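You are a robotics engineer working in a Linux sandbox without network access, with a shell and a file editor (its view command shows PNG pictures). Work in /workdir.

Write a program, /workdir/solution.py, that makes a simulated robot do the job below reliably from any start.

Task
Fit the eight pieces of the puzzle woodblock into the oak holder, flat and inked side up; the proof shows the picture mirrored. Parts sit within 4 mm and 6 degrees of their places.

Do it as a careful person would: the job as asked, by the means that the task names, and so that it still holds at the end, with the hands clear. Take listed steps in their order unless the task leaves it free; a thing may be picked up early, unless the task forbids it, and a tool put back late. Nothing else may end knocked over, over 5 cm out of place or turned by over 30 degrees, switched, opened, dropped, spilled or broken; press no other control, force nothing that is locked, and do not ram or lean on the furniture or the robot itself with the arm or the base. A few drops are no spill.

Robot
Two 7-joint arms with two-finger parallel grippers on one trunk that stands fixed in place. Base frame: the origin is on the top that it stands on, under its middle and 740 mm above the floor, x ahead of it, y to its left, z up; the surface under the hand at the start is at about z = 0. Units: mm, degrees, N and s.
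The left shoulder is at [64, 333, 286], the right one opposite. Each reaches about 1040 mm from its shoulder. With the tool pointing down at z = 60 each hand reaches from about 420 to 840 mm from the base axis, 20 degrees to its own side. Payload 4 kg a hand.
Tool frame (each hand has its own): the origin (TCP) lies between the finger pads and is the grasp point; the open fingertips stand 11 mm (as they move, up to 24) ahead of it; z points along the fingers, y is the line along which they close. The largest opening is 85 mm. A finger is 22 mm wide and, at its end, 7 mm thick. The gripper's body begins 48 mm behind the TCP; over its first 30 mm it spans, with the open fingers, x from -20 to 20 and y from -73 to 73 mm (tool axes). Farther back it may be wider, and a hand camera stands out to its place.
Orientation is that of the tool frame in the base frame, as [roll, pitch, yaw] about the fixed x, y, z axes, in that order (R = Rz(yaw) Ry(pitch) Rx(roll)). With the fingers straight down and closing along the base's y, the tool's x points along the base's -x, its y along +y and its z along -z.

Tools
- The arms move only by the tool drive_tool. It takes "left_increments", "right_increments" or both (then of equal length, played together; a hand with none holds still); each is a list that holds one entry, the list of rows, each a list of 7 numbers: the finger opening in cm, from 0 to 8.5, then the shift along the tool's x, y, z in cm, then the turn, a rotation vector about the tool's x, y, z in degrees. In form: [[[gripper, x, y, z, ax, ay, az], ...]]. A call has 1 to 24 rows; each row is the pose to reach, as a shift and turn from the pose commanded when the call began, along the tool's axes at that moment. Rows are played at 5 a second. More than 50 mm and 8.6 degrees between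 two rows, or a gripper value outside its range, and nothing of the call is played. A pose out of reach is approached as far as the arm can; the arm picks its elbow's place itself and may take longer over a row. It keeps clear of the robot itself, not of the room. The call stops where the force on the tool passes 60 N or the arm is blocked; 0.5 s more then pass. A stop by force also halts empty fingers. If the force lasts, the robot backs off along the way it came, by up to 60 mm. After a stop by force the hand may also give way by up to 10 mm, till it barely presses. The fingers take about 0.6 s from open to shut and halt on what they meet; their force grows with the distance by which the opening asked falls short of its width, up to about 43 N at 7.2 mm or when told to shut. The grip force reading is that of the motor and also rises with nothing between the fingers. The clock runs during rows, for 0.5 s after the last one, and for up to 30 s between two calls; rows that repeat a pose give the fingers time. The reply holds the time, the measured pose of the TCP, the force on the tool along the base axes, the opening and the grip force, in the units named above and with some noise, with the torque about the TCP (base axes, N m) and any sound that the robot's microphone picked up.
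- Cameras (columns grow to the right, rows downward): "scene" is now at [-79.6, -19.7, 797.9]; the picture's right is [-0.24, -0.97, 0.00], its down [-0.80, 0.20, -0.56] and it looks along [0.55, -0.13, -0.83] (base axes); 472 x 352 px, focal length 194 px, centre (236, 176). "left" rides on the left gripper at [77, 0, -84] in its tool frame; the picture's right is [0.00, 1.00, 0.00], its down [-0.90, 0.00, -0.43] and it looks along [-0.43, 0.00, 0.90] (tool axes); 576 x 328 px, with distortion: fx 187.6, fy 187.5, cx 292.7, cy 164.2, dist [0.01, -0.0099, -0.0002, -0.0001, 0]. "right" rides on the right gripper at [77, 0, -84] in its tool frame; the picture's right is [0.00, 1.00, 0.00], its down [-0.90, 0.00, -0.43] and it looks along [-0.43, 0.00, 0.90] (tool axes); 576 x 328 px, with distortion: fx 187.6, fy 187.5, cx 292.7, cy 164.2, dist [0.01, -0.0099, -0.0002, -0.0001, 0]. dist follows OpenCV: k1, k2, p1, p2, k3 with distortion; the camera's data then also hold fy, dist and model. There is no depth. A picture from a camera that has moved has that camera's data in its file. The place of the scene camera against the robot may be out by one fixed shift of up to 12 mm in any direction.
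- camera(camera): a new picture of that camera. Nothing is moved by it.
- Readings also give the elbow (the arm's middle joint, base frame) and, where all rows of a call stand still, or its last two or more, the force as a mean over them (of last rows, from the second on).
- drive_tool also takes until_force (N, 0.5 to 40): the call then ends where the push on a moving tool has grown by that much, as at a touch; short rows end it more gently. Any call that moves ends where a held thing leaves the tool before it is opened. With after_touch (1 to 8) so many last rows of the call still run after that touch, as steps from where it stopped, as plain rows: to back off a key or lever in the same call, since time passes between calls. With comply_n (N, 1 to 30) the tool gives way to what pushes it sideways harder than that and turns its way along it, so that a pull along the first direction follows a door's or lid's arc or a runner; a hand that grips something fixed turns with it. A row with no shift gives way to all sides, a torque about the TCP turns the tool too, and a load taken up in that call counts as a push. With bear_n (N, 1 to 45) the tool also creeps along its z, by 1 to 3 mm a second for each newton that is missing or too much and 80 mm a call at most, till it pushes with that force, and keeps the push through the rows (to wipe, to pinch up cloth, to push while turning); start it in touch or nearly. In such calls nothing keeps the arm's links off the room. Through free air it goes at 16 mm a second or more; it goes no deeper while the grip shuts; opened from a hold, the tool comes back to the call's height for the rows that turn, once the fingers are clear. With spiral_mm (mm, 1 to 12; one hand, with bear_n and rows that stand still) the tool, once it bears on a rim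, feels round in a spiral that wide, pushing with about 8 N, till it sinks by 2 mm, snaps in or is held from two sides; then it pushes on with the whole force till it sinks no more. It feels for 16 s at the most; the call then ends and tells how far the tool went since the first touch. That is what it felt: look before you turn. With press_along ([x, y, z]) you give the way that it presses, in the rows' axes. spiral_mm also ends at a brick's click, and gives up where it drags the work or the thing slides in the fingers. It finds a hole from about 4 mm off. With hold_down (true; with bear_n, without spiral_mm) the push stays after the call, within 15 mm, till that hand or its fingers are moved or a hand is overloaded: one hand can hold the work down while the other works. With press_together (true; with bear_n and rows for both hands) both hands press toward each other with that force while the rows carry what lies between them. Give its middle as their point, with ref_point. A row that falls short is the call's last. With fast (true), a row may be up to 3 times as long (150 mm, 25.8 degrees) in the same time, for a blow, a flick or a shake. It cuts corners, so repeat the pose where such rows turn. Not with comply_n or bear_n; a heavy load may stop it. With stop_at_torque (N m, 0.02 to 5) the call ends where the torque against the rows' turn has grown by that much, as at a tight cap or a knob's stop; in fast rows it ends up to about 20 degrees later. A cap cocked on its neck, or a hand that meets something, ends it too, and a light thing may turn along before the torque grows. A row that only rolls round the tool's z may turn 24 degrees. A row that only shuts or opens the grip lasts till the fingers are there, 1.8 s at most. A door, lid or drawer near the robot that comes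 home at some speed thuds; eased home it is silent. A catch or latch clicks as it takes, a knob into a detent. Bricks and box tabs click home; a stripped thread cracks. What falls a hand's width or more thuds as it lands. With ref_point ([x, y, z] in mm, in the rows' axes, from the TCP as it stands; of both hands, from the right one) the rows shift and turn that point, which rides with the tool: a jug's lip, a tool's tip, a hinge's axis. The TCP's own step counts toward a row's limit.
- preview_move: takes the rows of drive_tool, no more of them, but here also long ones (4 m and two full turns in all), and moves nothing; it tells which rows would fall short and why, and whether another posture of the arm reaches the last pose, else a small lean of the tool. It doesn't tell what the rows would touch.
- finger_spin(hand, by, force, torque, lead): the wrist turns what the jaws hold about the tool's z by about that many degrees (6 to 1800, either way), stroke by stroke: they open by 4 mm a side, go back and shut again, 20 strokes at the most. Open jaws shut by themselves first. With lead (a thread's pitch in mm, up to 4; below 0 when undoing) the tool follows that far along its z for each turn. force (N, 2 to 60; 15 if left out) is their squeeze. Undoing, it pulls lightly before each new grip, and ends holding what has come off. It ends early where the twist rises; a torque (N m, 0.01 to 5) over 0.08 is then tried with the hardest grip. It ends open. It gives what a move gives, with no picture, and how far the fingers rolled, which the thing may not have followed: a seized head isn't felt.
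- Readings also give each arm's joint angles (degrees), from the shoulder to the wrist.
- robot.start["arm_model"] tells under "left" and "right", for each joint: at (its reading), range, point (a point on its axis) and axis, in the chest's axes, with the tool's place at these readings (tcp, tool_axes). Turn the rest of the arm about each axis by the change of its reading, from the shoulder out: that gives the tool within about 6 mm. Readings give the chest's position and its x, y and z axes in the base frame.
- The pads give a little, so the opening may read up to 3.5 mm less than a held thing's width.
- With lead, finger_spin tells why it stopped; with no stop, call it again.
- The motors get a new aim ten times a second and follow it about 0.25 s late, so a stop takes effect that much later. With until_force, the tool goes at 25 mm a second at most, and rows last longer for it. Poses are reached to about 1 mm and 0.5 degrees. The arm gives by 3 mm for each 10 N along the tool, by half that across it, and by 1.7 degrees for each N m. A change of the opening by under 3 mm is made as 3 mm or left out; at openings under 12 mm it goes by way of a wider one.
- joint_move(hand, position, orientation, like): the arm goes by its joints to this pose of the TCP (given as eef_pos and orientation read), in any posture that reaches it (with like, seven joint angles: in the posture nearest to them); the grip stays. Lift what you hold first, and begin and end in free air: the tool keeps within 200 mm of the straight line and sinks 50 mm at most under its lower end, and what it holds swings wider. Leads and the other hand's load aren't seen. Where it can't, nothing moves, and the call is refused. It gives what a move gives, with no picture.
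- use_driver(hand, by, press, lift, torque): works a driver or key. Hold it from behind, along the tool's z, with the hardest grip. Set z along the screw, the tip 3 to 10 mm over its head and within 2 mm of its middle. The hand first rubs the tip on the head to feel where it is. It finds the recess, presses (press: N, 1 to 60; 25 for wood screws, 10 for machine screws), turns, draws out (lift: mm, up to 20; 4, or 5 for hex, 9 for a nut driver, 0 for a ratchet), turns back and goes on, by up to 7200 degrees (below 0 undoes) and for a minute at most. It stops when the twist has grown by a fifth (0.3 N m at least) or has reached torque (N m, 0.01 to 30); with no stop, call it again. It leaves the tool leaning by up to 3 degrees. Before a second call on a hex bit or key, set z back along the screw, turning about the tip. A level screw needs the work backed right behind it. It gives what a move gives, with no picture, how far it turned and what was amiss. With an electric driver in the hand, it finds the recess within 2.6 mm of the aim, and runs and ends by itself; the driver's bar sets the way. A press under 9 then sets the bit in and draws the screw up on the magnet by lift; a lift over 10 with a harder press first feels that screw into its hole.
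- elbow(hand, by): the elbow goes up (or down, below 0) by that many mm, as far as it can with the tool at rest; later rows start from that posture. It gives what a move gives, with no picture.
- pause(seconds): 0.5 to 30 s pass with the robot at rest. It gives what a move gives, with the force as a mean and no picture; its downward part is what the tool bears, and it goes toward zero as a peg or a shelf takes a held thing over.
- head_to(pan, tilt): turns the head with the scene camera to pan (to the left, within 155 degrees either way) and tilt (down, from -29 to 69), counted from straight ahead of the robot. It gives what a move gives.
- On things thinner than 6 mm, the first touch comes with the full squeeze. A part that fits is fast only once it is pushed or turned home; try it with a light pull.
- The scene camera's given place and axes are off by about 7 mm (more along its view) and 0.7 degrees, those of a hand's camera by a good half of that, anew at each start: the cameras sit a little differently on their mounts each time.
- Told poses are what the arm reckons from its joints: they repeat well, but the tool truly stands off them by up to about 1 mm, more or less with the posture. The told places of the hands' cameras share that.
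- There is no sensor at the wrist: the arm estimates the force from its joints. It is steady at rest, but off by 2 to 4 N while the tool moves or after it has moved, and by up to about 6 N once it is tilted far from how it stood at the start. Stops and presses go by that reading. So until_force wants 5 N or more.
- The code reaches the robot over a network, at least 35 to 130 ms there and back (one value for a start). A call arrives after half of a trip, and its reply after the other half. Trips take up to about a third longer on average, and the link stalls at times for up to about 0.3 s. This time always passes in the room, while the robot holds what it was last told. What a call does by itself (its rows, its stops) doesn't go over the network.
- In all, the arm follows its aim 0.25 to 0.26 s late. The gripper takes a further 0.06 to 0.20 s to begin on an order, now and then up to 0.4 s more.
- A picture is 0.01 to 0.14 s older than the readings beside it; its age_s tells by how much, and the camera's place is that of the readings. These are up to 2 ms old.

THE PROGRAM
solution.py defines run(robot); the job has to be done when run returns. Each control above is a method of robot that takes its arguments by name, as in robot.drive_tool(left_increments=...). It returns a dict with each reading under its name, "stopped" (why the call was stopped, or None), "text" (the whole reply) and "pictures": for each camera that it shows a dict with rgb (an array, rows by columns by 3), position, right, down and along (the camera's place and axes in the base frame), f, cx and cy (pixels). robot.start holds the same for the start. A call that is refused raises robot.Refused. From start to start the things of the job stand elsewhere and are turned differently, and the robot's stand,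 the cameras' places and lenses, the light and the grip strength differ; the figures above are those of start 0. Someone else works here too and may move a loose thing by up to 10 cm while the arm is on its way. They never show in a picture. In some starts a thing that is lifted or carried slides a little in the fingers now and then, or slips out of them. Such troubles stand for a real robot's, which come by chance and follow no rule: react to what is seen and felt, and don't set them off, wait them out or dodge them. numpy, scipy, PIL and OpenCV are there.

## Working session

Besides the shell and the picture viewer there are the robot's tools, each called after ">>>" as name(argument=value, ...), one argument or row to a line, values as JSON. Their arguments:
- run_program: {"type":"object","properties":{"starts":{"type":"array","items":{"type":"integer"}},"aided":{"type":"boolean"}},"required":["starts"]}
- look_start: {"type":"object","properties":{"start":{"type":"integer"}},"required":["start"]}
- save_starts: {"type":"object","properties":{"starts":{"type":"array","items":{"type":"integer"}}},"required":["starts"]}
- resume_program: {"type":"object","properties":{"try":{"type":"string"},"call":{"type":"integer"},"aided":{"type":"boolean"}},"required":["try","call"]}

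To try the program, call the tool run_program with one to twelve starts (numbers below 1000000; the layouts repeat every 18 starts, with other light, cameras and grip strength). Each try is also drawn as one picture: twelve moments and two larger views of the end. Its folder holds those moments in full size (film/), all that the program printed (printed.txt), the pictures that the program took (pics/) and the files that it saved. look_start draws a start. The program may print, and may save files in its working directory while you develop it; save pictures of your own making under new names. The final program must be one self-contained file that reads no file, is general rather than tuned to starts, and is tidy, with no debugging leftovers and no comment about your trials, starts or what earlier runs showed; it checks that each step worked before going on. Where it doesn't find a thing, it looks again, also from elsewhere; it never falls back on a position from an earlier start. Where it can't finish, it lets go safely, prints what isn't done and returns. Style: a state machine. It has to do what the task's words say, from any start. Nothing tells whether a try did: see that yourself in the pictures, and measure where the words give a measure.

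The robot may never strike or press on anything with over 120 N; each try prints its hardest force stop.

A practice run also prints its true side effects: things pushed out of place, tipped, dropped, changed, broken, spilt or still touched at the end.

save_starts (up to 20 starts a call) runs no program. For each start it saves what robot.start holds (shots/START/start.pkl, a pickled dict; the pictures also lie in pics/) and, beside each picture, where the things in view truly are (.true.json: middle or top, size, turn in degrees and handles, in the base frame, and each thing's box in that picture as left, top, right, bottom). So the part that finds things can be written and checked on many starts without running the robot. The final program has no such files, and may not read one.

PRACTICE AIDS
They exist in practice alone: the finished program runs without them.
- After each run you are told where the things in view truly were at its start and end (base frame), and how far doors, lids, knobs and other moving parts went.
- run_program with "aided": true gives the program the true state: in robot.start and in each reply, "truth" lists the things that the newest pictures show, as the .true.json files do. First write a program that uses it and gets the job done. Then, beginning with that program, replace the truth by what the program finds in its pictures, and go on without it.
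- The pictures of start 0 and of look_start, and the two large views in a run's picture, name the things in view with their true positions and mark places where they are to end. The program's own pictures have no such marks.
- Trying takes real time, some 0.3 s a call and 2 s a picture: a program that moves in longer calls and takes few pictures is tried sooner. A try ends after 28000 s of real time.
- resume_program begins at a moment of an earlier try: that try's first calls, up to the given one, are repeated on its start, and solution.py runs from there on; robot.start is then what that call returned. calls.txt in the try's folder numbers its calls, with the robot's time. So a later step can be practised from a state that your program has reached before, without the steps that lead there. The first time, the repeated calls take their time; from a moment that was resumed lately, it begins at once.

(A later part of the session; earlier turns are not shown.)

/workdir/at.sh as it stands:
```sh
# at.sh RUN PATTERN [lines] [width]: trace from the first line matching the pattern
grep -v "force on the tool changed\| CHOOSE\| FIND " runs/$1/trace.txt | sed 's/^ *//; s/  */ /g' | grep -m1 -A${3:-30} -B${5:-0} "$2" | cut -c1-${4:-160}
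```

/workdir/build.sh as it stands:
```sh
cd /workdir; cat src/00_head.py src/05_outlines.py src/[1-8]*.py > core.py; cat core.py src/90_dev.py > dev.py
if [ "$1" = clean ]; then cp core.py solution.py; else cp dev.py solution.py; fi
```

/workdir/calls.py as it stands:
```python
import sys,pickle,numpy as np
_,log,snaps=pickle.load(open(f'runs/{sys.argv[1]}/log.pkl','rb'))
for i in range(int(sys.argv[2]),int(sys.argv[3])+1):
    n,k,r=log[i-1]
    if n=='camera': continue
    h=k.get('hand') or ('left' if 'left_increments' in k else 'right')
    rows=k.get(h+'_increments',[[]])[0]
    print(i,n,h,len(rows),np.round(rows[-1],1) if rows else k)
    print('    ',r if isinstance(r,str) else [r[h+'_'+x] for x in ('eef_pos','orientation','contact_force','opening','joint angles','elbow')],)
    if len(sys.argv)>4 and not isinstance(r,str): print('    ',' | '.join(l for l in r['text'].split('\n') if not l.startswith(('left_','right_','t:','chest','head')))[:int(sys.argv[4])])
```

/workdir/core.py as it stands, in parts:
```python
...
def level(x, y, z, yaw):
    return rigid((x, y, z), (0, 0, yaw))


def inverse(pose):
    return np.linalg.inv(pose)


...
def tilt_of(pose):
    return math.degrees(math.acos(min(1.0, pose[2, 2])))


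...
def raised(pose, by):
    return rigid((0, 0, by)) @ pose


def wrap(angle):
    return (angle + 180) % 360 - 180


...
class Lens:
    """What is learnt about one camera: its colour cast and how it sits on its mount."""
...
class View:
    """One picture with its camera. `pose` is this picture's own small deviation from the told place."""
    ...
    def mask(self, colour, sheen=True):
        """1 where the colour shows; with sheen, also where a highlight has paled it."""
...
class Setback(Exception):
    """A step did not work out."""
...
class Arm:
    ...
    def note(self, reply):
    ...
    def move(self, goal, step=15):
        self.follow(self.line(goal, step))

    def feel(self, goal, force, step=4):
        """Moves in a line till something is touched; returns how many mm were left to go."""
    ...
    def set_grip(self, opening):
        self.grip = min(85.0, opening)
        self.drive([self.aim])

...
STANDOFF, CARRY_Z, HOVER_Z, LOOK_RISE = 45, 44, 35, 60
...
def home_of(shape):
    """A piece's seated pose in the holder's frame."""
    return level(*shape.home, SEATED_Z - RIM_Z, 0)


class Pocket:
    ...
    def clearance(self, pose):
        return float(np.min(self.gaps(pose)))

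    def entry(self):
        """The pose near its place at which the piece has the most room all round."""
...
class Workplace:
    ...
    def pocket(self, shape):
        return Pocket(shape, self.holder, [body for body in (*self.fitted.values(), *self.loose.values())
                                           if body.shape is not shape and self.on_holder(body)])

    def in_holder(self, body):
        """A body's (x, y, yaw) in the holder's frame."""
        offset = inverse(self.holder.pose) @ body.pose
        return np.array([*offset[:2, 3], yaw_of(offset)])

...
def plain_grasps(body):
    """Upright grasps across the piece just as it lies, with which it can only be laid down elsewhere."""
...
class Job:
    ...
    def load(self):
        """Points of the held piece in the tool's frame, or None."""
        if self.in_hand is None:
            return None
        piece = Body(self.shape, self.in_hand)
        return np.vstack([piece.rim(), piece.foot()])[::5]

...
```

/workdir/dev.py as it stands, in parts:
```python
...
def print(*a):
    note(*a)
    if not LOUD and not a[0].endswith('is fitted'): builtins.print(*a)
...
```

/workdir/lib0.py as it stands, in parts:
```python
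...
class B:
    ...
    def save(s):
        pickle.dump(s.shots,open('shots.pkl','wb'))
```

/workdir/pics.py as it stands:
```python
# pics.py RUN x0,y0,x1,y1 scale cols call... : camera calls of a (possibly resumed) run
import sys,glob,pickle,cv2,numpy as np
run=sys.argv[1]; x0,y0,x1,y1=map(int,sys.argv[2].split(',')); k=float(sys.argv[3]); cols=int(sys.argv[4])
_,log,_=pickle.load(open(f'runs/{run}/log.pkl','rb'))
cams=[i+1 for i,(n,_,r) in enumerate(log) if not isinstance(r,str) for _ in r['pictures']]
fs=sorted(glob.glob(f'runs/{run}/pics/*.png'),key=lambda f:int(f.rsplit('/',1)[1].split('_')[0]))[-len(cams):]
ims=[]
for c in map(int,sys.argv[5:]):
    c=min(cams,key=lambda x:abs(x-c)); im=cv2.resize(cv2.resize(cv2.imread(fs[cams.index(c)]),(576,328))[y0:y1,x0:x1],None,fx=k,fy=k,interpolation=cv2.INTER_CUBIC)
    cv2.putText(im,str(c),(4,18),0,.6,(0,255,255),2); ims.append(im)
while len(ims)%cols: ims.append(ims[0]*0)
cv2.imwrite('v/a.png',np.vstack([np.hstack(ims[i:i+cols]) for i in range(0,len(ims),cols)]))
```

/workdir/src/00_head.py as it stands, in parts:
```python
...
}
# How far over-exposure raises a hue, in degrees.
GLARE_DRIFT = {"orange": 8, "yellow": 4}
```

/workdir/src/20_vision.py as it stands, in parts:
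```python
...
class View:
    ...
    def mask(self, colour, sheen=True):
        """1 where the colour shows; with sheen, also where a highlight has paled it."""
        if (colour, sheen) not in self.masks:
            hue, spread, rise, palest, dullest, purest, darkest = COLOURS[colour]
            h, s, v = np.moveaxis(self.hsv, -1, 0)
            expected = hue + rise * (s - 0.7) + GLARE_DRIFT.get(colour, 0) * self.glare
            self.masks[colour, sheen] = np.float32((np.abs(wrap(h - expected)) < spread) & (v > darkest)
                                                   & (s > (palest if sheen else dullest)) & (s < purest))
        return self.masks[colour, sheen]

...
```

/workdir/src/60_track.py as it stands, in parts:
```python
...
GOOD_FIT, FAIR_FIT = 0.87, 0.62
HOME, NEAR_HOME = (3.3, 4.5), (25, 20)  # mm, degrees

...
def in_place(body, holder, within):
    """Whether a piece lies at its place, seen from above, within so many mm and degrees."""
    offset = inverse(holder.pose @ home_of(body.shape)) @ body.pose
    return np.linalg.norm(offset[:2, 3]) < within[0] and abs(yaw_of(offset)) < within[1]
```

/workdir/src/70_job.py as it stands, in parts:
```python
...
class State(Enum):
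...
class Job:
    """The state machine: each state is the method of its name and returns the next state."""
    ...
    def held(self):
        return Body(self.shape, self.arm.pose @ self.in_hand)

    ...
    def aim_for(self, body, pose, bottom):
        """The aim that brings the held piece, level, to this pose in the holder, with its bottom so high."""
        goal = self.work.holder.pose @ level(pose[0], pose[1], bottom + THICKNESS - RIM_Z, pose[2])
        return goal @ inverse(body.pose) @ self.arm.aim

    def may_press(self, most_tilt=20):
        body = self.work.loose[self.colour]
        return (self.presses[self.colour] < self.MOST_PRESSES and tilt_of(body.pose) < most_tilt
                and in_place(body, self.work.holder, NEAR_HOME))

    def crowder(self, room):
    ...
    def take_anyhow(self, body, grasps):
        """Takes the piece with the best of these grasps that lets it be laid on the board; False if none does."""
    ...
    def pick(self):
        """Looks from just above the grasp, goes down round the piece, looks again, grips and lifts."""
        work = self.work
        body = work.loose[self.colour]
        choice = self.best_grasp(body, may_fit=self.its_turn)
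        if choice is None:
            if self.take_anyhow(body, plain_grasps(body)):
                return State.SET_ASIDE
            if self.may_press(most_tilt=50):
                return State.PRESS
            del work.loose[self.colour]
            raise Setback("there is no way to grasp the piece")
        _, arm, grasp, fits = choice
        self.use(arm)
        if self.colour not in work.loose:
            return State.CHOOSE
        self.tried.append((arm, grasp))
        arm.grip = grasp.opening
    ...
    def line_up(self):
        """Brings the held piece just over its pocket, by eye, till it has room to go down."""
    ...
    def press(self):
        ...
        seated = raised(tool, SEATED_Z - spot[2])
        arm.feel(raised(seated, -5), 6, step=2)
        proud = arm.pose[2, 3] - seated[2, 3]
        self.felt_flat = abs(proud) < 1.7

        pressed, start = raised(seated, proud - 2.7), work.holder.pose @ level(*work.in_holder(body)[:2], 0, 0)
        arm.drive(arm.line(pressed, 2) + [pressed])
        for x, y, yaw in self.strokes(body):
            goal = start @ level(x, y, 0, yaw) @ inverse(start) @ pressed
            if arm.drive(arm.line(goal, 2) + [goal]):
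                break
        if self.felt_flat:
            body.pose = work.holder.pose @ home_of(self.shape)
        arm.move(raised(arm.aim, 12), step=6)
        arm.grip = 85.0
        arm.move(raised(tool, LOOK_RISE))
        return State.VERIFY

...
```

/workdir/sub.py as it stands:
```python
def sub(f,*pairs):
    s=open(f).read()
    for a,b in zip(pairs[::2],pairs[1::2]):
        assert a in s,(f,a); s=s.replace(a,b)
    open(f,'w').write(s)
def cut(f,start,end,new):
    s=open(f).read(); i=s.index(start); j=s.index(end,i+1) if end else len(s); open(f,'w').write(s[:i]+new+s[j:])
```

View /workdir/v/a.png

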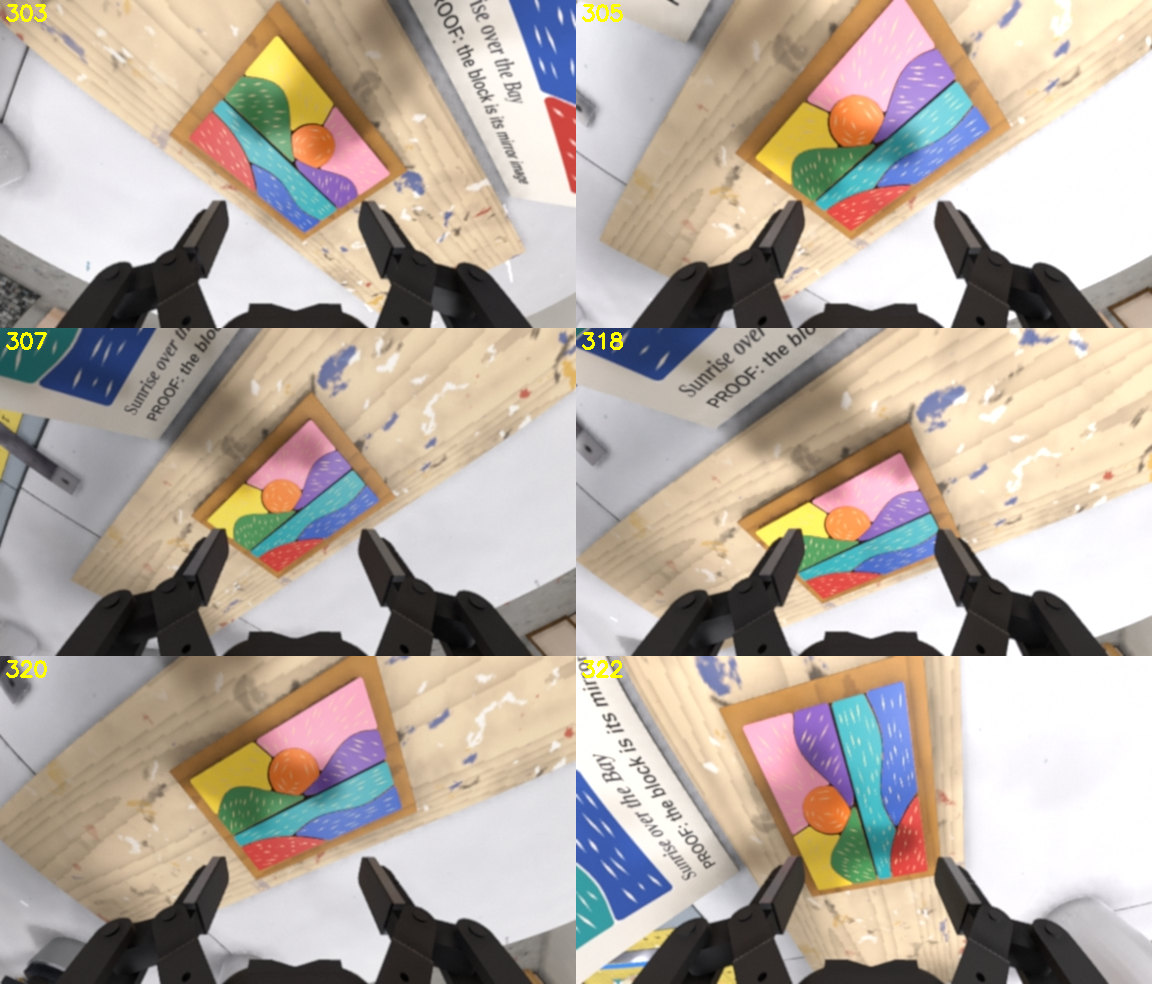

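```bash
cd /workdir && export OMP_NUM_THREADS=1 && cat runs/032_start89/pics/305_right.json | head -c 600; echo; ls runs/032_start89/pics | head -8; python - <<'E'
import cv2, numpy as np, json, glob
import core
from core import *
def pic(f):
    d=json.load(open(f[:-4]+'.json')); d['rgb']=cv2.imread(f)[...,::-1].copy(); return d
first=sorted(glob.glob('runs/032_start89/pics/*_right.png'))[0]
lens=Lens(pic(first)['rgb']); print(first,lens.white)
out=[]
for n in (303,305):
    p=pic(f'runs/032_start89/pics/{n}_right.png')
    v=View(p,lens)
    m=v.mask('pink')
    for (x,y) in ([(370,160),(350,135)] if n==303 else [(300,60),(325,20),(260,85),(335,45),(250,100),(290,90)]):
        print(n,(x,y),p['rgb'][y,x],v.hsv[y,x].round(2),m[y,x])
    im=p['rgb'][...,::-1].copy()
    out.append(np.hstack([im,np.repeat(np.uint8(m*255)[...,None],3,2)]))
cv2.imwrite('v/a.png',np.vstack(out))
E
```

```text
{"position": [500.5, -316.2, 197.3], "right": [0.0323, -0.9995, -0.0011], "down": [-0.9022, -0.0297, 0.4302], "along": [-0.4301, -0.013, -0.9027], "f": 187.6, "cx": 292.7, "cy": 164.2, "fy": 187.5, "dist": [0.01, -0.0099, -0.0002, -0.0001, 0], "model": "radial", "age_s": 0.048}
000_left.json
000_left.png
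000_right.json
000_right.png
000_scene.json
000_scene.png
010_scene.json
010_scene.png
runs/032_start89/pics/000_right.png [1.0172817 1.        0.9860091]
303 (370, 160) [255 187 199] [3.4531e+02 2.6000e-01 9.8000e-01] 1.0
303 (350, 135) [194 123 139] [344.32   0.35   0.75] 1.0
305 (300, 60) [254 202 227] [3.2469e+02 1.9000e-01 9.8000e-01] 0.0
305 (325, 20) [254 200 227] [3.2429e+02 2.0000e-01 9.8000e-01] 0.0
305 (260, 85) [255 185 207] [3.3782e+02 2.6000e-01 9.8000e-01] 1.0
305 (335, 45) [255 211 230] [3.2586e+02 1.6000e-01 9.8000e-01] 0.0
305 (250, 100) [228 152 163] [3.4909e+02 3.2000e-01 8.8000e-01] 1.0
305 (290, 90) [255 208 231] [3.2283e+02 1.7000e-01 9.8000e-01] 0.0
```

View /workdir/v/a.png

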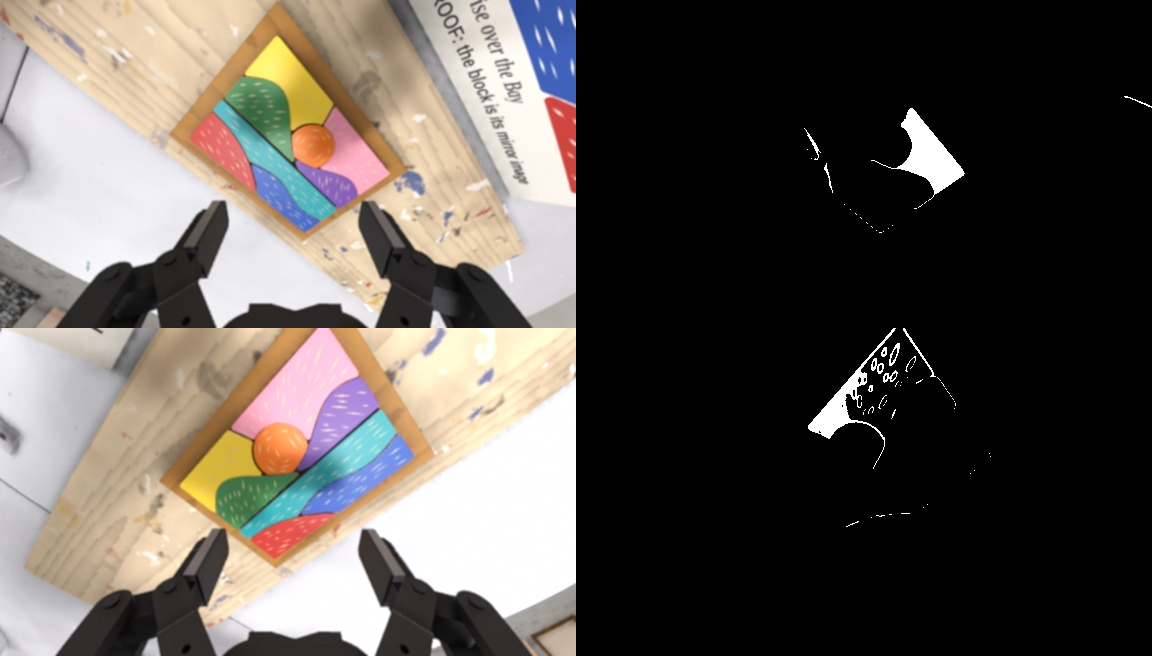

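```bash
cd /workdir && export OMP_NUM_THREADS=1 && cat snap.py; cat > t21.py <<'E'
import cv2, numpy as np, json, glob, sys, os
from core import *
def pic(f):
    d=json.load(open(f[:-4]+'.json')); d['rgb']=cv2.imread(f)[...,::-1].copy(); return d
rows=[]
for run in sorted(glob.glob('runs/0[1-3][0-9]_start*')):
    if int(run[5:8]) not in (14,18,19,26,28,31,32): continue
    lens={h:Lens(pic(f'{run}/pics/000_{h}.png')['rgb']) for h in ('left','right','scene')}
    worst=(0,None)
    for f in sorted(glob.glob(run+'/pics/*.png')):
        cam=f[:-4].split('_')[-1]
        rgb=cv2.imread(f)[...,::-1]
        hsv=cv2.cvtColor(cv2.GaussianBlur(np.float32(rgb)/lens[cam].white,(0,0),.6)/255,cv2.COLOR_RGB2HSV)
        m=(rgb[...,0]>=250)&(hsv[...,0]>295)&(hsv[...,0]<328)&(hsv[...,1]>.06)
        m=cv2.morphologyEx(np.uint8(m),cv2.MORPH_OPEN,np.ones((3,3),np.uint8))>0
        if m.sum()>300: rows.append((int(m.sum()),f,np.percentile(hsv[m][:,0],(10,50)).round(0),np.percentile(hsv[m][:,1],(10,50)).round(2)))
rows.sort(key=lambda r:r[2][1])
print(len(rows),len({r[1].split('/')[1] for r in rows}))
for r in rows[:25]: print(r)
import collections; print(collections.Counter(r[1].split('/')[1] for r in rows))
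E
time python t21.py
```

```text
import dev,replay,pickle,numpy as np,cv2
from dev import *
def draw(v,edges,box=None,k=4):
    im=cv2.resize(np.uint8(np.clip(v.rgb*1.2,0,255)),None,fx=k,fy=k,interpolation=cv2.INTER_CUBIC)
    for e in edges:
        for q,f,w,u in zip(v.project(e.body.rim()),e.found,e.weight,e.usable):
            if u: cv2.circle(im,tuple(np.int32((q+.5)*k*16-8)),16,(0,255,0),-1,cv2.LINE_AA,4)
            if w>.02: cv2.circle(im,tuple(np.int32((f+.5)*k*16-8)),int(12+w*16),(0,0,255) if w>.35 else (255,255,255),-1,cv2.LINE_AA,4)
    if box: im=im[box[1]*k:box[3]*k,box[0]*k:box[2]*k]
    return np.ascontiguousarray(im[...,::-1])
_F={}
def fake(run):
    if run not in _F: _F[run]=replay.Fake(replay.path(run))
    return _F[run]
def job_at(run,call):
    """the job as it was at the last state boundary at or before this call; the robot replays from there"""
    f=fake(run); n,name,data=[s for s in f.snaps if s[0]<=call][-1]; f.i=n
    rec=dev.Recorder(f); rec.log=[None]*n; j=dev.thaw(data,rec); return j,name
def view_at(run,call,job):
    f=fake(run); n,k,r=f.log[call-1]; assert n=='camera',n; cam=k['camera']
    if cam=='scene': return View(r['pictures'][cam],job.head_lens)
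    arm=[a for a in job.arms if a.name==cam][0]
    last=[x[2] for x in f.log[:call] if x[0]!='camera' and not isinstance(x[2],str)][-1]; arm.note(last)
    return View(r['pictures'][cam],arm.lens,arm.pose,arm.opening)
7 3
(445, 'runs/019_start37/pics/278_right.png', array([296., 299.]), array([0.09, 0.12]))
(1512, 'runs/019_start37/pics/275_right.png', array([298., 303.]), array([0.09, 0.12]))
(3568, 'runs/032_start89/pics/305_right.png', array([320., 324.]), array([0.16, 0.19]))
(469, 'runs/019_start37/pics/185_right.png', array([322., 325.]), array([0.18, 0.2 ]))
(1039, 'runs/019_start37/pics/281_right.png', array([323., 325.]), array([0.17, 0.19]))
(1573, 'runs/026_start57/pics/163_right.png', array([323., 325.]), array([0.21, 0.23]))
(319, 'runs/032_start89/pics/318_right.png', array([324., 326.]), array([0.18, 0.19]))
Counter({'019_start37': 4, '032_start89': 2, '026_start57': 1})
real	0m54.607s
user	0m53.172s
sys	0m2.361s
```

```bash
cd /workdir && python - <<'E'
import cv2, numpy as np
fs=['runs/019_start37/pics/275_right.png','runs/019_start37/pics/278_right.png','runs/019_start37/pics/281_right.png','runs/026_start57/pics/163_right.png']
ims=[cv2.imread(f) for f in fs]
cv2.imwrite('v/a.png',np.vstack([np.hstack(ims[i:i+2]) for i in (0,2)]))
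E
cat runs/019_start37/printed.txt
```

```text
PICK yellow: the fingers met something on their way down
INSERT yellow: the piece is not seen in the fingers
All eight pieces lie in the holder.
```

View /workdir/v/a.png

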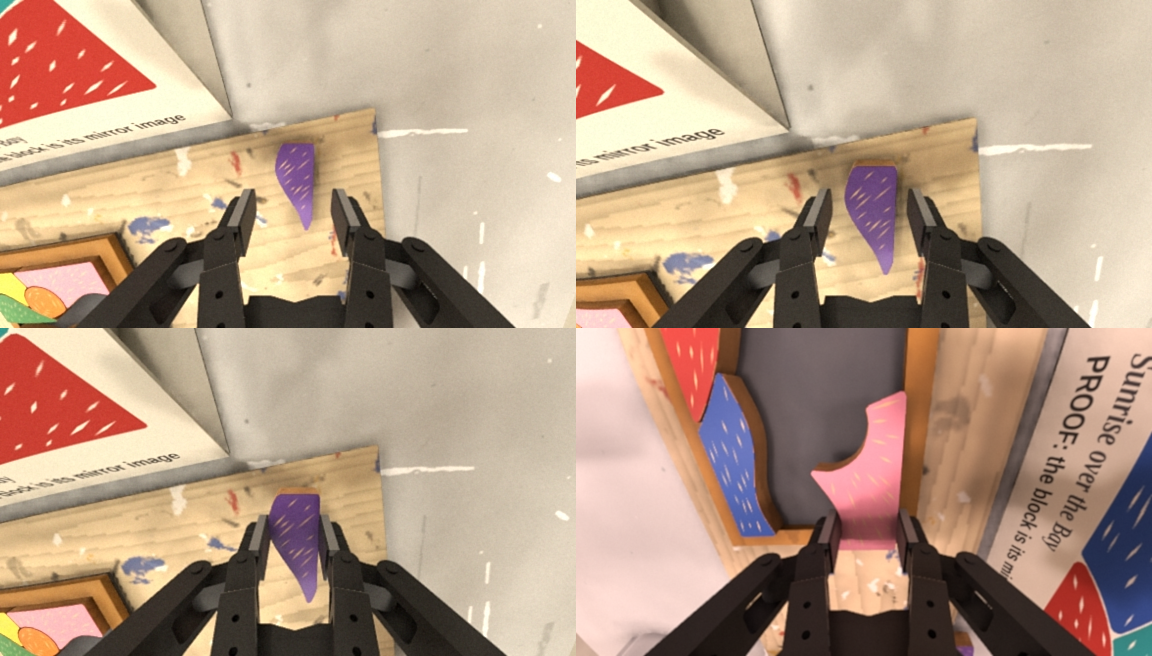

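```bash
cd /workdir && export OMP_NUM_THREADS=1 && cat > t22.py <<'E'
import cv2, numpy as np, json, glob, sys, os
from core import *
def pic(f):
    d=json.load(open(f[:-4]+'.json')); d['rgb']=cv2.imread(f)[...,::-1].copy(); return d
H=[];rows=[]
for run in sorted(glob.glob('runs/0[1-3][0-9]_start*')):
    if int(run[5:8]) not in (14,18,19,26,28,31,32): continue
    lens={h:Lens(pic(f'{run}/pics/000_{h}.png')['rgb']) for h in ('left','right','scene')}
    for f in sorted(glob.glob(run+'/pics/*.png')):
        cam=f[:-4].split('_')[-1]
        rgb=cv2.imread(f)[...,::-1]
        if (rgb[...,0]>=235).sum()<200: continue
        hsv=cv2.cvtColor(cv2.GaussianBlur(np.float32(rgb)/lens[cam].white,(0,0),.6)/255,cv2.COLOR_RGB2HSV)
        h=(hsv[...,0]+180)%360+180
        m=(h>305)&(h<362)&(hsv[...,1]>.15)&(hsv[...,1]<.47)&(hsv[...,2]>.25)
        m=cv2.morphologyEx(np.uint8(m),cv2.MORPH_OPEN,np.ones((7,7),np.uint8))>0
        m&=rgb.max(2)>=200
        if m.sum()>100: H.append(np.column_stack([rgb.max(2)[m],h[m],hsv[...,1][m]])[::5])
H=np.vstack(H); np.save('v/pink.npy',H)
for lo,hi in ((200,220),(220,235),(235,245),(245,250),(250,253),(253,256)):
    k=(H[:,0]>=lo)&(H[:,0]<hi); print(lo,hi,k.sum(),np.percentile(H[k,1],(.5,2,10,50,90,98,99.5)).round(0))
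g=np.interp(H[:,0],(200,245,253),(0,.3,1))
for d in (0,-4,-6,-8,-10,-12):
    ok=np.abs(H[:,1]-344-d*g)<16
    print(d,ok.mean().round(4),ok[H[:,0]>=253].mean().round(4),ok[(H[:,0]>=245)&(H[:,0]<253)].mean().round(4))
E
time python t22.py
```

```text
200 220 320112 [338. 340. 342. 347. 353. 359. 361.]
220 235 312040 [337. 339. 341. 346. 352. 358. 361.]
235 245 259340 [337. 338. 341. 346. 351. 357. 360.]
245 250 103108 [337. 338. 341. 345. 351. 357. 360.]
250 253 57969 [334. 337. 341. 345. 351. 357. 360.]
253 256 164840 [325. 331. 337. 343. 349. 357. 360.]
0 0.9899 0.9841 0.994
-4 0.9848 0.9741 0.9836
-6 0.9807 0.9623 0.9758
-8 0.9754 0.9445 0.9648
-10 0.9682 0.9175 0.9498
-12 0.9574 0.8719 0.9272
real	1m24.091s
user	1m22.071s
sys	0m2.290s
```

```bash
cd /workdir && export OMP_NUM_THREADS=1 && python - <<'E'
from sub import sub
sub('src/00_head.py','''# How far over-exposure raises a hue, in degrees.
GLARE_DRIFT = {"orange": 8, "yellow": 4}''','''# How far over-exposure raises a hue and widens its spread, in degrees.
GLARE = {"orange": (8, 0), "yellow": (4, 0), "pink": (-8, 8)}''')
sub('src/20_vision.py','''            expected = hue + rise * (s - 0.7) + GLARE_DRIFT.get(colour, 0) * self.glare
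            self.masks[colour, sheen] = np.float32((np.abs(wrap(h - expected)) < spread) & (v > darkest)
''','''            drift, scatter = (amount * self.glare for amount in GLARE.get(colour, (0, 0)))
            expected = hue + rise * (s - 0.7) + drift
            self.masks[colour, sheen] = np.float32((np.abs(wrap(h - expected)) < spread + scatter) & (v > darkest)
''')
E
sh build.sh; python calls.py 031_start74 171 187 160; python pics.py 031_start74 120,40,480,328 1 3 171 179 188
```

```text
172 drive_tool left 10 [  3.7   0.2   2.4   5.7  -0.    0.  -66.7]
     [[329.5, 99.6, 90.6], [-179.9, 0.2, 15.0], [0.2, 0.1, 0.2], 37.6, [34.3, 26.5, -7.8, 120.8, 6.1, 33.3, -61.4], [217.1, 228.9, 663.0]]
     left joints allow a turn about the tool's z of: [300.0, -190.0]
173 drive_tool left 3 [ 3.7 -0.  -0.   2.3  0.   0.  -0. ]
     [[329.0, 99.6, 67.2], [-179.9, 0.3, 14.9], [-0.3, -0.3, 1.0], 37.6, [35.0, 29.6, -7.0, 122.1, 6.8, 28.9, -62.0], [232.9, 215.9, 652.0]]
     left joints allow a turn about the tool's z of: [300.0, -190.0]
174 drive_tool left 6 [ 3.7  0.   0.   2.2  0.  -0.  -0. ]
     [[329.4, 100.1, 45.3], [-179.9, 0.3, 14.9], [-1.4, -0.4, 2.4], 37.6, [35.7, 32.7, -6.0, 123.0, 7.4, 24.9, -62.4], [246.9, 202.1, 639.9]]
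     left joints allow a turn about the tool's z of: [300.0, -190.0]
175 drive_tool left 1 [ 0.  0.  0.  0.  0. -0. -0.]
     [[329.4, 99.8, 45.3], [-179.9, 0.2, 14.9], [-1.5, -0.4, 2.5], 0.0, [35.7, 32.7, -6.0, 123.0, 7.4, 24.9, -62.4], [246.9, 202.1, 639.9]]
     left joints allow a turn about the tool's z of: [300.0, -190.0]
176 drive_tool left 1 [ 0.  0.  0.  0.  0. -0. -0.]
     [[329.4, 99.8, 45.3], [-179.9, 0.2, 14.9], [-1.5, -0.4, 2.5], 0.0, [35.7, 32.7, -6.0, 123.0, 7.4, 24.9, -62.4], [246.9, 202.1, 639.9]]
     left joints allow a turn about the tool's z of: [300.0, -190.0]
177 drive_tool left 3 [ 0.  0.  0. -3.  0. -0. -0.]
     [[329.4, 99.5, 75.6], [-179.9, 0.2, 14.9], [0.3, 0.5, 0.2], 0.0, [34.9, 28.4, -7.1, 121.7, 6.3, 30.4, -61.5], [227.0, 220.0, 656.1]]
     left joints allow a turn about the tool's z of: [300.0, -190.0]
178 drive_tool left 3 [ 8.5  1.8 -1.4 -7.2 -0.   0.  -8.1]
     [[343.1, 118.1, 147.0], [-179.9, 0.1, 23.1], [-0.5, -1.5, 0.4], 85.3, [31.9, 19.3, -6.0, 117.1, 2.8, 43.9, -62.6], [179.8, 262.2, 683.2]]
     left joints allow a turn about the tool's z of: [310.0, -190.0]
180 drive_tool left 5 [ 4.6 -1.2  0.3  5.8  0.  -0.  28.1]
     [[332.6, 110.9, 89.8], [-179.9, 0.3, -5.1], [-1.2, -0.5, 0.3], 46.0, [29.6, 26.5, -11.8, 121.5, 9.5, 33.1, -43.1], [225.0, 243.1, 662.9]]
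     left joints allow a turn about the tool's z of: [280.0, -210.0]
181 drive_tool left 3 [ 4.6  0.  -0.   2.3  0.  -0.   0. ]
     [[333.4, 110.4, 66.1], [-179.9, 0.1, -5.0], [-0.2, -0.8, 1.0], 46.0, [29.8, 29.9, -11.7, 122.7, 12.1, 28.6, -45.6], [244.2, 231.0, 651.1]]
     left joints allow a turn about the tool's z of: [280.0, -210.0]
182 drive_tool left 6 [ 4.6  0.  -0.   2.2  0.   0.  -0. ]
     [[332.9, 110.4, 44.3], [-179.9, 0.2, -5.0], [-1.3, 0.3, 0.3], 46.0, [31.1, 32.9, -10.1, 123.7, 13.2, 24.5, -46.6], [258.1, 217.1, 639.9]]
     left joints allow a turn about the tool's z of: [280.0, -210.0]
183 drive_tool left 1 [ 0.  0.  0.  0.  0.  0. -0.]
     [[329.7, 110.2, 44.3], [-179.9, 0.5, -5.2], [-6.5, -1.4, 0.4], 0.0, [31.1, 32.9, -10.4, 123.9, 13.0, 24.7, -46.5], [258.1, 217.1, 639.9]]
     left joints allow a turn about the tool's z of: [280.0, -210.0]
184 drive_tool left 1 [ 0.  0.  0.  0.  0.  0. -0.]
     [[329.7, 110.3, 44.3], [-179.9, 0.5, -5.2], [-6.5, -1.3, 0.6], 0.0, [31.1, 32.9, -10.4, 123.9, 13.0, 24.7, -46.5], [258.1, 217.1, 639.9]]
     left joints allow a turn about the tool's z of: [280.0, -210.0]
185 drive_tool left 3 [ 0.  0.  0. -3.  0.  0. -0.]
     [[333.4, 110.3, 74.8], [180.0, 0.1, -5.0], [-0.9, 0.3, -0.1], 0.0, [29.5, 28.6, -12.1, 122.3, 11.4, 30.2, -45.0], [237.0, 236.0, 655.9]]
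     left joints allow a turn about the tool's z of: [280.0, -210.0] | stopped in row 3 (left hand): the held thing left the tool; the commanded pose is now the meas
186 drive_tool left 3 [ 0.  0. -0. -3.  0.  0. -0.]
     [[333.2, 110.5, 105.1], [180.0, 0.1, -5.0], [-0.4, 1.1, 0.0], 0.0, [28.1, 24.7, -13.6, 120.6, 9.6, 35.9, -43.3], [215.9, 253.0, 669.0]]
     left joints allow a turn about the tool's z of: [280.0, -210.0]
187 drive_tool left 3 [  8.5   1.2  -0.9  -4.2  -0.    0.1 -13.5]
     [[346.0, 118.5, 148.0], [179.9, 0.0, 8.6], [-1.2, 0.2, 0.0], 85.3, [27.6, 19.6, -11.1, 116.7, 5.3, 44.0, -50.4], [187.1, 270.0, 683.1]]
     left joints allow a turn about the tool's z of: [300.0, -210.0]
```

View /workdir/v/a.png

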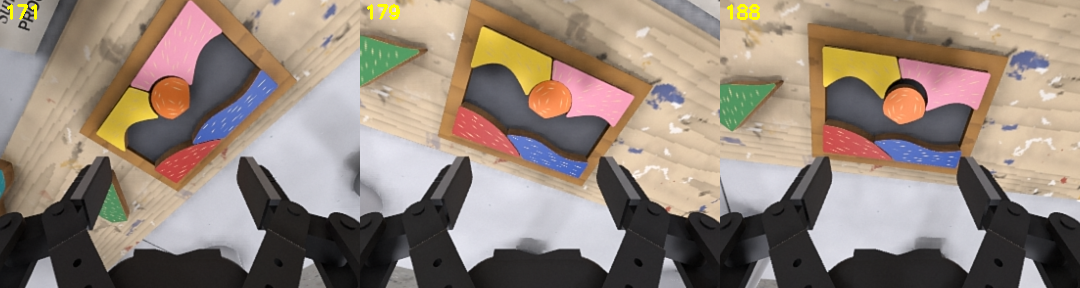

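```bash
cd /workdir && cat resume.py; cat x3.py; sh at.sh 031_start76 "INSERT orange" 14 150; grep '"orange"' -A4 src/05_outlines.py | cut -c1-130
```

```text
# usage: resume.py RUN CALL [extra.py]  -> solution.py that goes on from the snapshot at that call
import sys,pickle,base64
_,log,snaps=pickle.load(open(f'runs/{sys.argv[1]}/log.pkl','rb'))
n,name,data=[s for s in snaps if s[0]<=int(sys.argv[2])][-1]
first=[s for s in snaps if s[0]==n][0]; n,name,data=first
t=open('dev.py').read()+'\nRESUME = (%r, %r, {})\n'%(name,base64.b64encode(data))
if len(sys.argv)>3: t+=open(sys.argv[3]).read()
open('solution.py','w').write(t); print('resume at call',n,name)
def experiment(job):
    job.arms[0].crooked = job.arms[1].crooked = False
    rng, done, carry = np.random.default_rng(int(job.work.holder.place[0] * 1000) + SEED), {}, Job.carry
    def evil(j):
        done[j.colour] = done.get(j.colour, 0) + 1
        if done[j.colour] == 1 or (done[j.colour] == 2 and rng.random() < 0.4):
            goal = raised(j.work.holder.pose @ home_of(j.shape), CARRY_Z - FLOOR_Z) @ inverse(j.in_hand)
            poses = j.way_to(goal)
            near = [i for i, p in enumerate(poses) if j.work.beyond_holder((p @ j.in_hand)[:3, 3]) < 35]
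            k = max(1, int(rng.choice(near)))
            rows = [[float(v) for v in (0 if i < k else (j.arm.opening + 7) / 10, *s[:3, 3] / 10, *turn_of(s))]
                    for i, s in enumerate(inverse(j.arm.aim) @ np.array((poses + [goal] * 2)[:k + 2]))]
            if len(rows) <= 24:
                j.arm.note(j.robot.drive_tool(**{j.arm.name + '_increments': [rows]})); j.arm.aim = j.arm.pose.copy()
                j.setbacks[j.colour] -= 1
                raise Setback('DROPPED')
        return carry(j)
    Job.carry = evil
    job.run()
SEED = 0
#154 t=221 INSERT orange left
#155 see_over_holder at [ 2.3 -1.99 0.13] entry [-1.3 -9.91 -0.39] clear -1.09 of 2.53 bottom 43.1..43.1 inhand [ 0.4 -1.9 -0.2] [-0.1 -0.2 -0. ]
#157 see_over_holder at [-2.23 -9.48 0.32] entry [-1.21 -9.42 0.14] clear 1.59 of 2.48 bottom 35.6..35.8 inhand [ 0.9 -1.5 -0.1] [-0.2 -0.3 0.7]
#159 see_over_holder at [-0.89 -9.24 -0.31] entry [-1.23 -9.58 -0.05] clear 2.12 of 2.47 bottom 34.5..34.7 inhand [ 0.9 -1.7 -0.1] [-0.2 -0.3 0. ]
#160 feel left 3.9 z 53.5
#161 see_over_holder at [-0.56 -9.16 -1.11] entry [-1.22 -9.66 -0.04] clear 1.81 of 2.47 bottom 20.2..20.6 inhand [ 0.6 -1.5 -0. ] [-0.2 -0.2 -0.7]
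#164 t=232 VERIFY orange left
#165 see_in_holder merit 0.94 [-0.27 -7.6 -1.62] z 32.0..32.0 felt False holder (340.3 109.6 23.0 yaw -90.1 tilt 0.0)
#165 t=232 PRESS orange left
#168 feel left 4.9 z 55.9
#173 t=244 VERIFY orange left
#174 see_in_holder merit 0.94 [ 0.23 0.32 -0.08] z 32.0..32.0 felt True holder (340.5 109.5 23.0 yaw -90.0 tilt 0.0)
orange is fitted
#174 t=244 PICK green left
#174 best_grasp cost 0.7 left lean 0 roll 0 w 45.2 at [-4. 4.55] fits True twist -52
    "orange": "81,443 56,447 36,447 11,445 -13,441 -33,436 -51,429 -74,418 -95,405 -115,390 -129,376 -146,358 "
              "-161,338 -174,317 -185,294 -193,271 -198,252 -202,222 -203,187 -198,153 -194,144 -189,136 -142,91 "
              "-104,59 -46,19 -21,3 -12,0 3,0 42,5 72,12 180,51 240,77 252,85 261,96 269,114 279,148 283,172 "
              "285,197 285,217 282,242 275,271 266,294 256,316 243,338 228,358 211,376 193,393 173,408 156,418 "
              "133,428 105,437",
```

```bash
cd /workdir && export OMP_NUM_THREADS=1 && cp -r src v/src_a && python - <<'E'
from sub import sub
sub('src/70_job.py','''    def may_press(self, most_tilt=20):
        body = self.work.loose[self.colour]
        return (self.presses[self.colour] < self.MOST_PRESSES and tilt_of(body.pose) < most_tilt
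                and in_place(body, self.work.holder, NEAR_HOME))
''','''    def may_press(self, most_tilt=20, most_turn=20):
        body = self.work.loose[self.colour]
        return (self.presses[self.colour] < self.MOST_PRESSES and tilt_of(body.pose) < most_tilt
                and in_place(body, self.work.holder, (NEAR_HOME, most_turn)))
''','''        if choice is None:
            if self.take_anyhow(body, plain_grasps(body)):
''','''        if choice is None:
            if self.may_press(most_turn=180):
                return State.PRESS
            if self.take_anyhow(body, plain_grasps(body)):
''','''            goal = start @ level(x, y, 0, yaw) @ inverse(start) @ pressed
''','''            goal = start @ level(x, y, 0, np.clip(yaw, -MOST_TURN, MOST_TURN)) @ inverse(start) @ pressed
''','''        if self.felt_flat:
            body.pose = work.holder.pose @ home_of(self.shape)
''','''        if self.felt_flat:
            yaw = work.in_holder(body)[2]
            body.pose = work.holder.pose @ home_of(self.shape) @ level(0, 0, 0, yaw - np.clip(yaw, -MOST_TURN, MOST_TURN))
''')
sub('src/60_track.py','HOME, NEAR_HOME = (3.3, 4.5), (25, 20)  # mm, degrees','HOME, NEAR_HOME, MOST_TURN = (3.3, 4.5), 25, 60')
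E
sh build.sh; cat > x4.py <<'E'
def experiment(job):
    job.arms[0].crooked = job.arms[1].crooked = False
    todo, insert, choose = list(ANGLES), Job.insert, Job.choose
    def evil(j):
        if j.colour != 'orange' or not todo: return insert(j)
        a = todo.pop(0); body = j.line_up(); e = j.work.pocket(j.shape).entry()
        p = j.work.pocket(j.shape)
        spot = next(s for s in [(p.home[0] + dx, p.home[1] - dy, a) for dy in range(0, 20) for dx in (0, -1, 1, -2, 2)] if p.clearance(s) > 1.2)
        note('EVIL', a, np.array(spot) - p.home)
        j.arm.move(raised(j.arm.aim, 10))
        g = j.aim_for(j.held(), spot, HOVER_Z)
        j.arm.move(raised(g, 10)); j.arm.move(g); j.arm.feel(raised(g, -8), 6, step=2)
        j.arm.set_grip(j.arm.opening + 5); j.arm.move(raised(j.arm.aim, 25))
        raise Setback('DROPPED')
    def stop(j):
        return State.DONE if 'orange' in j.work.fitted else choose(j)
    Job.insert, Job.choose = evil, stop
    job.run()
ANGLES = [70]
E
python resume.py 031_start76 154 x4.py
```

```text
resume at call 154 insert
```

>>> resume_program(
  try="031_start76",
  call=154,
)

```text
start 76: the program ran to its end; ended at 435 s after 153 calls; force stops 0; side effects: none; picture: runs/033_start76/film.png
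truly, at the start (base frame, mm): orange woodblock piece middle [333.0, 285.0, 18.0], turned 111.0 degrees; yellow woodblock piece middle [291.0, 420.0, 18.0], turned 28.0 degrees; pink woodblock piece middle [392.0, -70.0, 18.0], turned 93.0 degrees; green woodblock piece middle [412.0, 513.0, 15.0], turned 180.0 degrees; purple woodblock piece middle [488.0, -260.0, 20.0], turned 16.0 degrees; teal woodblock piece middle [459.0, 359.0, 18.0], turned -90.0 degrees; blue woodblock piece middle [470.0, -197.0, 18.0], turned 178.0 degrees; red woodblock piece middle [280.0, -272.0, 18.0], turned -159.0 degrees; woodblock proof middle [600.0, 10.0, 120.0], turned -90.0 degrees; oak block holder middle [340.0, 110.0, 16.0], turned -90.0 degrees; woodblock work board middle [360.0, 110.0, 5.0], turned -90.0 degrees
truly, at the end (base frame, mm): orange woodblock piece middle [364.0, 106.0, 23.0], turned -90.0 degrees; yellow woodblock piece middle [383.0, 158.0, 23.0], turned -90.0 degrees; pink woodblock piece middle [380.0, 71.0, 23.0], turned -90.0 degrees; green woodblock piece middle [412.0, 514.0, 15.0], turned -180.0 degrees; purple woodblock piece middle [490.0, -260.0, 20.0], turned 16.0 degrees; teal woodblock piece middle [459.0, 359.0, 18.0], turned -90.0 degrees; blue woodblock piece middle [293.0, 78.0, 23.0], turned -89.0 degrees; red woodblock piece middle [296.0, 154.0, 23.0], turned -90.0 degrees; oak block holder middle [341.0, 110.0, 16.0], turned -90.0 degrees; woodblock work board middle [360.0, 110.0, 5.0], turned -90.0 degrees; woodblock proof middle [600.0, 10.0, 120.0], turned -90.0 degrees
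INSERT orange: DROPPED
VERIFY orange: the piece is not seated
VERIFY orange: the piece is not seated
PICK orange: the grip is not as wide as the piece
PICK orange: the grip is not as wide as the piece
RECOVER orange: stopped in row 3 (left hand): the held thing left the tool; the commanded pose is now the measured one
PICK orange: the grip is not as wide as the piece
PICK orange: there is no way to grasp the piece
PICK orange: the grip is not as wide as the piece
RECOVER orange: stopped in row 4 (left hand): the held thing left the tool; the commanded pose is now the measured one
```

```bash
cd /workdir && grep -v "best_fit" runs/033_start76/trace.txt | cut -c1-170 | head -120
```

```text
      #1 see_over_holder at [ 2.31 -2.01  0.19] entry [-1.3  -9.94 -0.4 ] clear -1.11 of 2.52 bottom 43.0..43.1 inhand [ 0.6 -1.7 -0.2] [-0.1 -0.2  0. ]
      #3 see_over_holder at [-2.17 -9.74 -0.09] entry [-1.24 -9.42  0.23] clear 1.74 of 2.48 bottom 35.4..35.5 inhand [ 0.7 -1.7 -0.1] [-0.2 -0.3  0.2]
EVIL 70 [-2. -2. 70.]
      #7 feel left 0.0 z 59.6
INSERT orange: DROPPED
#9 t=233 RECOVER orange left
#11 t=235 CHOOSE orange left
#11 t=235 FIND orange left
      #13 observe orange(364.2 109.1 40.1 yaw -21.1 tilt 3.6)
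#13 t=237 FIND orange left
#13 t=237 CHOOSE orange left
#13 t=237 PICK orange left
      #13 best_grasp cost 0.3 left lean 0 roll 0 w 48.8 at [-0.16  0.  ] fits True twist 96
      #15 observe orange(362.3 106.6 32.0 yaw -23.1 tilt 0.0)
#15 t=240 CHOOSE orange left
#15 t=240 PICK orange left
      #15 best_grasp none
#15 t=240 PRESS orange left
      #18 stop: stopped in row 7 (left hand): the force on the tool changed by as much as was asked; the c
      #18 feel left 4.8 z 55.8
#24 t=257 VERIFY orange left
      #25 see_in_holder merit 0.75 [-0.83  0.25 28.24] z 32.0..32.0 felt True holder (340.2 109.5 23.0 yaw -90.0 tilt 0.0)
VERIFY orange: the piece is not seated
#25 t=257 RECOVER orange left
#25 t=257 CHOOSE orange left
#25 t=257 PICK orange left
      #25 best_grasp none
#25 t=257 PRESS orange left
      #28 stop: stopped in row 8 (left hand): the force on the tool changed by as much as was asked; the c
      #28 feel left 5.0 z 56.0
#34 t=272 VERIFY orange left
      #35 see_in_holder merit 0.60 [-1.1   0.27 21.63] z 32.0..32.0 felt True holder (340.3 109.6 23.0 yaw -90.1 tilt 0.0)
      #37 see_in_holder merit 0.65 [-1.76 -0.18 11.25] z 32.0..32.0 felt True holder (340.1 109.6 23.0 yaw -90.1 tilt 0.0)
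#37 t=276 PRESS orange left
      #40 stop: stopped in row 7 (left hand): the force on the tool changed by as much as was asked; the c
      #40 feel left 4.7 z 55.7
#46 t=288 VERIFY orange left
      #47 see_in_holder merit 0.72 [-0.6   0.29 16.  ] z 32.0..32.0 felt True holder (340.0 109.4 23.0 yaw -90.1 tilt 0.0)
#47 t=288 PRESS orange left
      #50 stop: stopped in row 8 (left hand): the force on the tool changed by as much as was asked; the c
      #50 feel left 4.8 z 55.8
#56 t=301 VERIFY orange left
      #57 see_in_holder merit 0.74 [-0.82  0.45 17.61] z 32.0..32.0 felt True holder (340.2 109.4 23.0 yaw -90.0 tilt 0.0)
#57 t=301 PRESS orange left
      #60 stop: stopped in row 8 (left hand): the force on the tool changed by as much as was asked; the c
      #60 feel left 4.9 z 55.9
#66 t=314 VERIFY orange left
      #67 see_in_holder merit 0.74 [-0.93  0.49 17.42] z 32.0..32.0 felt True holder (340.1 109.3 23.0 yaw -90.0 tilt 0.0)
#67 t=314 PRESS orange left
      #70 stop: stopped in row 8 (left hand): the force on the tool changed by as much as was asked; the c
      #70 feel left 5.0 z 56.0
#76 t=327 VERIFY orange left
      #77 see_in_holder merit 0.75 [-1.22  0.56 18.56] z 32.0..32.0 felt True holder (339.9 109.3 23.0 yaw -90.0 tilt 0.0)
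VERIFY orange: the piece is not seated
#77 t=327 RECOVER orange left
#77 t=327 CHOOSE orange left
#77 t=327 PICK orange left
      #77 best_grasp none
      #80 feel left 0.0 z 47.7
PICK orange: the grip is not as wide as the piece
#81 t=336 RECOVER orange left
#83 t=338 CHOOSE orange left
#83 t=338 FIND orange left
      #85 observe orange(359.6 106.7 32.0 yaw -34.9 tilt 0.0)
#85 t=339 FIND orange left
#85 t=339 CHOOSE orange left
#85 t=339 PICK orange left
      #85 best_grasp none
      #88 feel left 0.0 z 47.7
PICK orange: the grip is not as wide as the piece
#89 t=346 RECOVER orange left
      #91 stop: stopped in row 3 (left hand): the held thing left the tool; the commanded pose is now the 
RECOVER orange: stopped in row 3 (left hand): the held thing left the tool; the commanded pose is now the measured one
#91 t=348 RECOVER orange left
#92 t=349 CHOOSE orange left
#92 t=349 FIND orange left
      #94 observe orange(359.4 105.5 32.0 yaw -39.9 tilt 0.0) teal(462.2 349.5 27.0 yaw -89.7 tilt 0.0)
#94 t=350 FIND orange left
#94 t=350 CHOOSE orange left
#94 t=350 PICK orange left
      #94 best_grasp none
      #97 feel left 0.0 z 47.0
PICK orange: the grip is not as wide as the piece
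#98 t=357 RECOVER orange left
#100 t=359 CHOOSE orange left
#100 t=359 FIND orange left
      #102 observe orange(363.4 105.8 32.0 yaw -44.4 tilt 0.0)
#102 t=360 FIND orange left
#102 t=360 CHOOSE orange left
#102 t=360 PICK orange left
      #102 best_grasp none
      #102 take_anyhow False of 222 False
PICK orange: there is no way to grasp the piece
#102 t=360 RECOVER orange left
#102 t=360 CHOOSE orange left
#102 t=360 FIND orange left
#105 t=368 FIND orange 
      #107 observe orange(363.6 106.2 32.0 yaw -43.8 tilt 0.0) teal(462.5 349.9 27.0 yaw -89.7 tilt 0.0)
#107 t=371 FIND orange left
#107 t=371 CHOOSE orange left
#107 t=371 PICK orange left
      #107 best_grasp none
      #110 feel left 0.0 z 48.2
PICK orange: the grip is not as wide as the piece
#111 t=378 RECOVER orange left
      #113 stop: stopped in row 4 (left hand): the held thing left the tool; the commanded pose is now the 
RECOVER orange: stopped in row 4 (left hand): the held thing left the tool; the commanded pose is now the measured one
#113 t=380 RECOVER orange left
#114 t=382 CHOOSE orange left
#114 t=382 FIND orange left
      #116 observe orange(356.3 108.2 32.0 yaw -47.9 tilt 0.0) teal(462.3 349.2 27.0 yaw -89.7 tilt 0.0)
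#116 t=383 FIND orange left
#116 t=383 CHOOSE orange left
#116 t=383 PICK orange left
      #116 best_grasp none
      #119 feel left 0.0 z 46.5
      #121 take_anyhow True of 222 cost 30.0 w 40.2 opening 39.1
#121 t=392 SET_ASIDE orange left
      #123 stop: stopped in row 11 (left hand): the force on the tool changed by as much as was asked; the 
      #123 feel left 10.9 z 41.2
```

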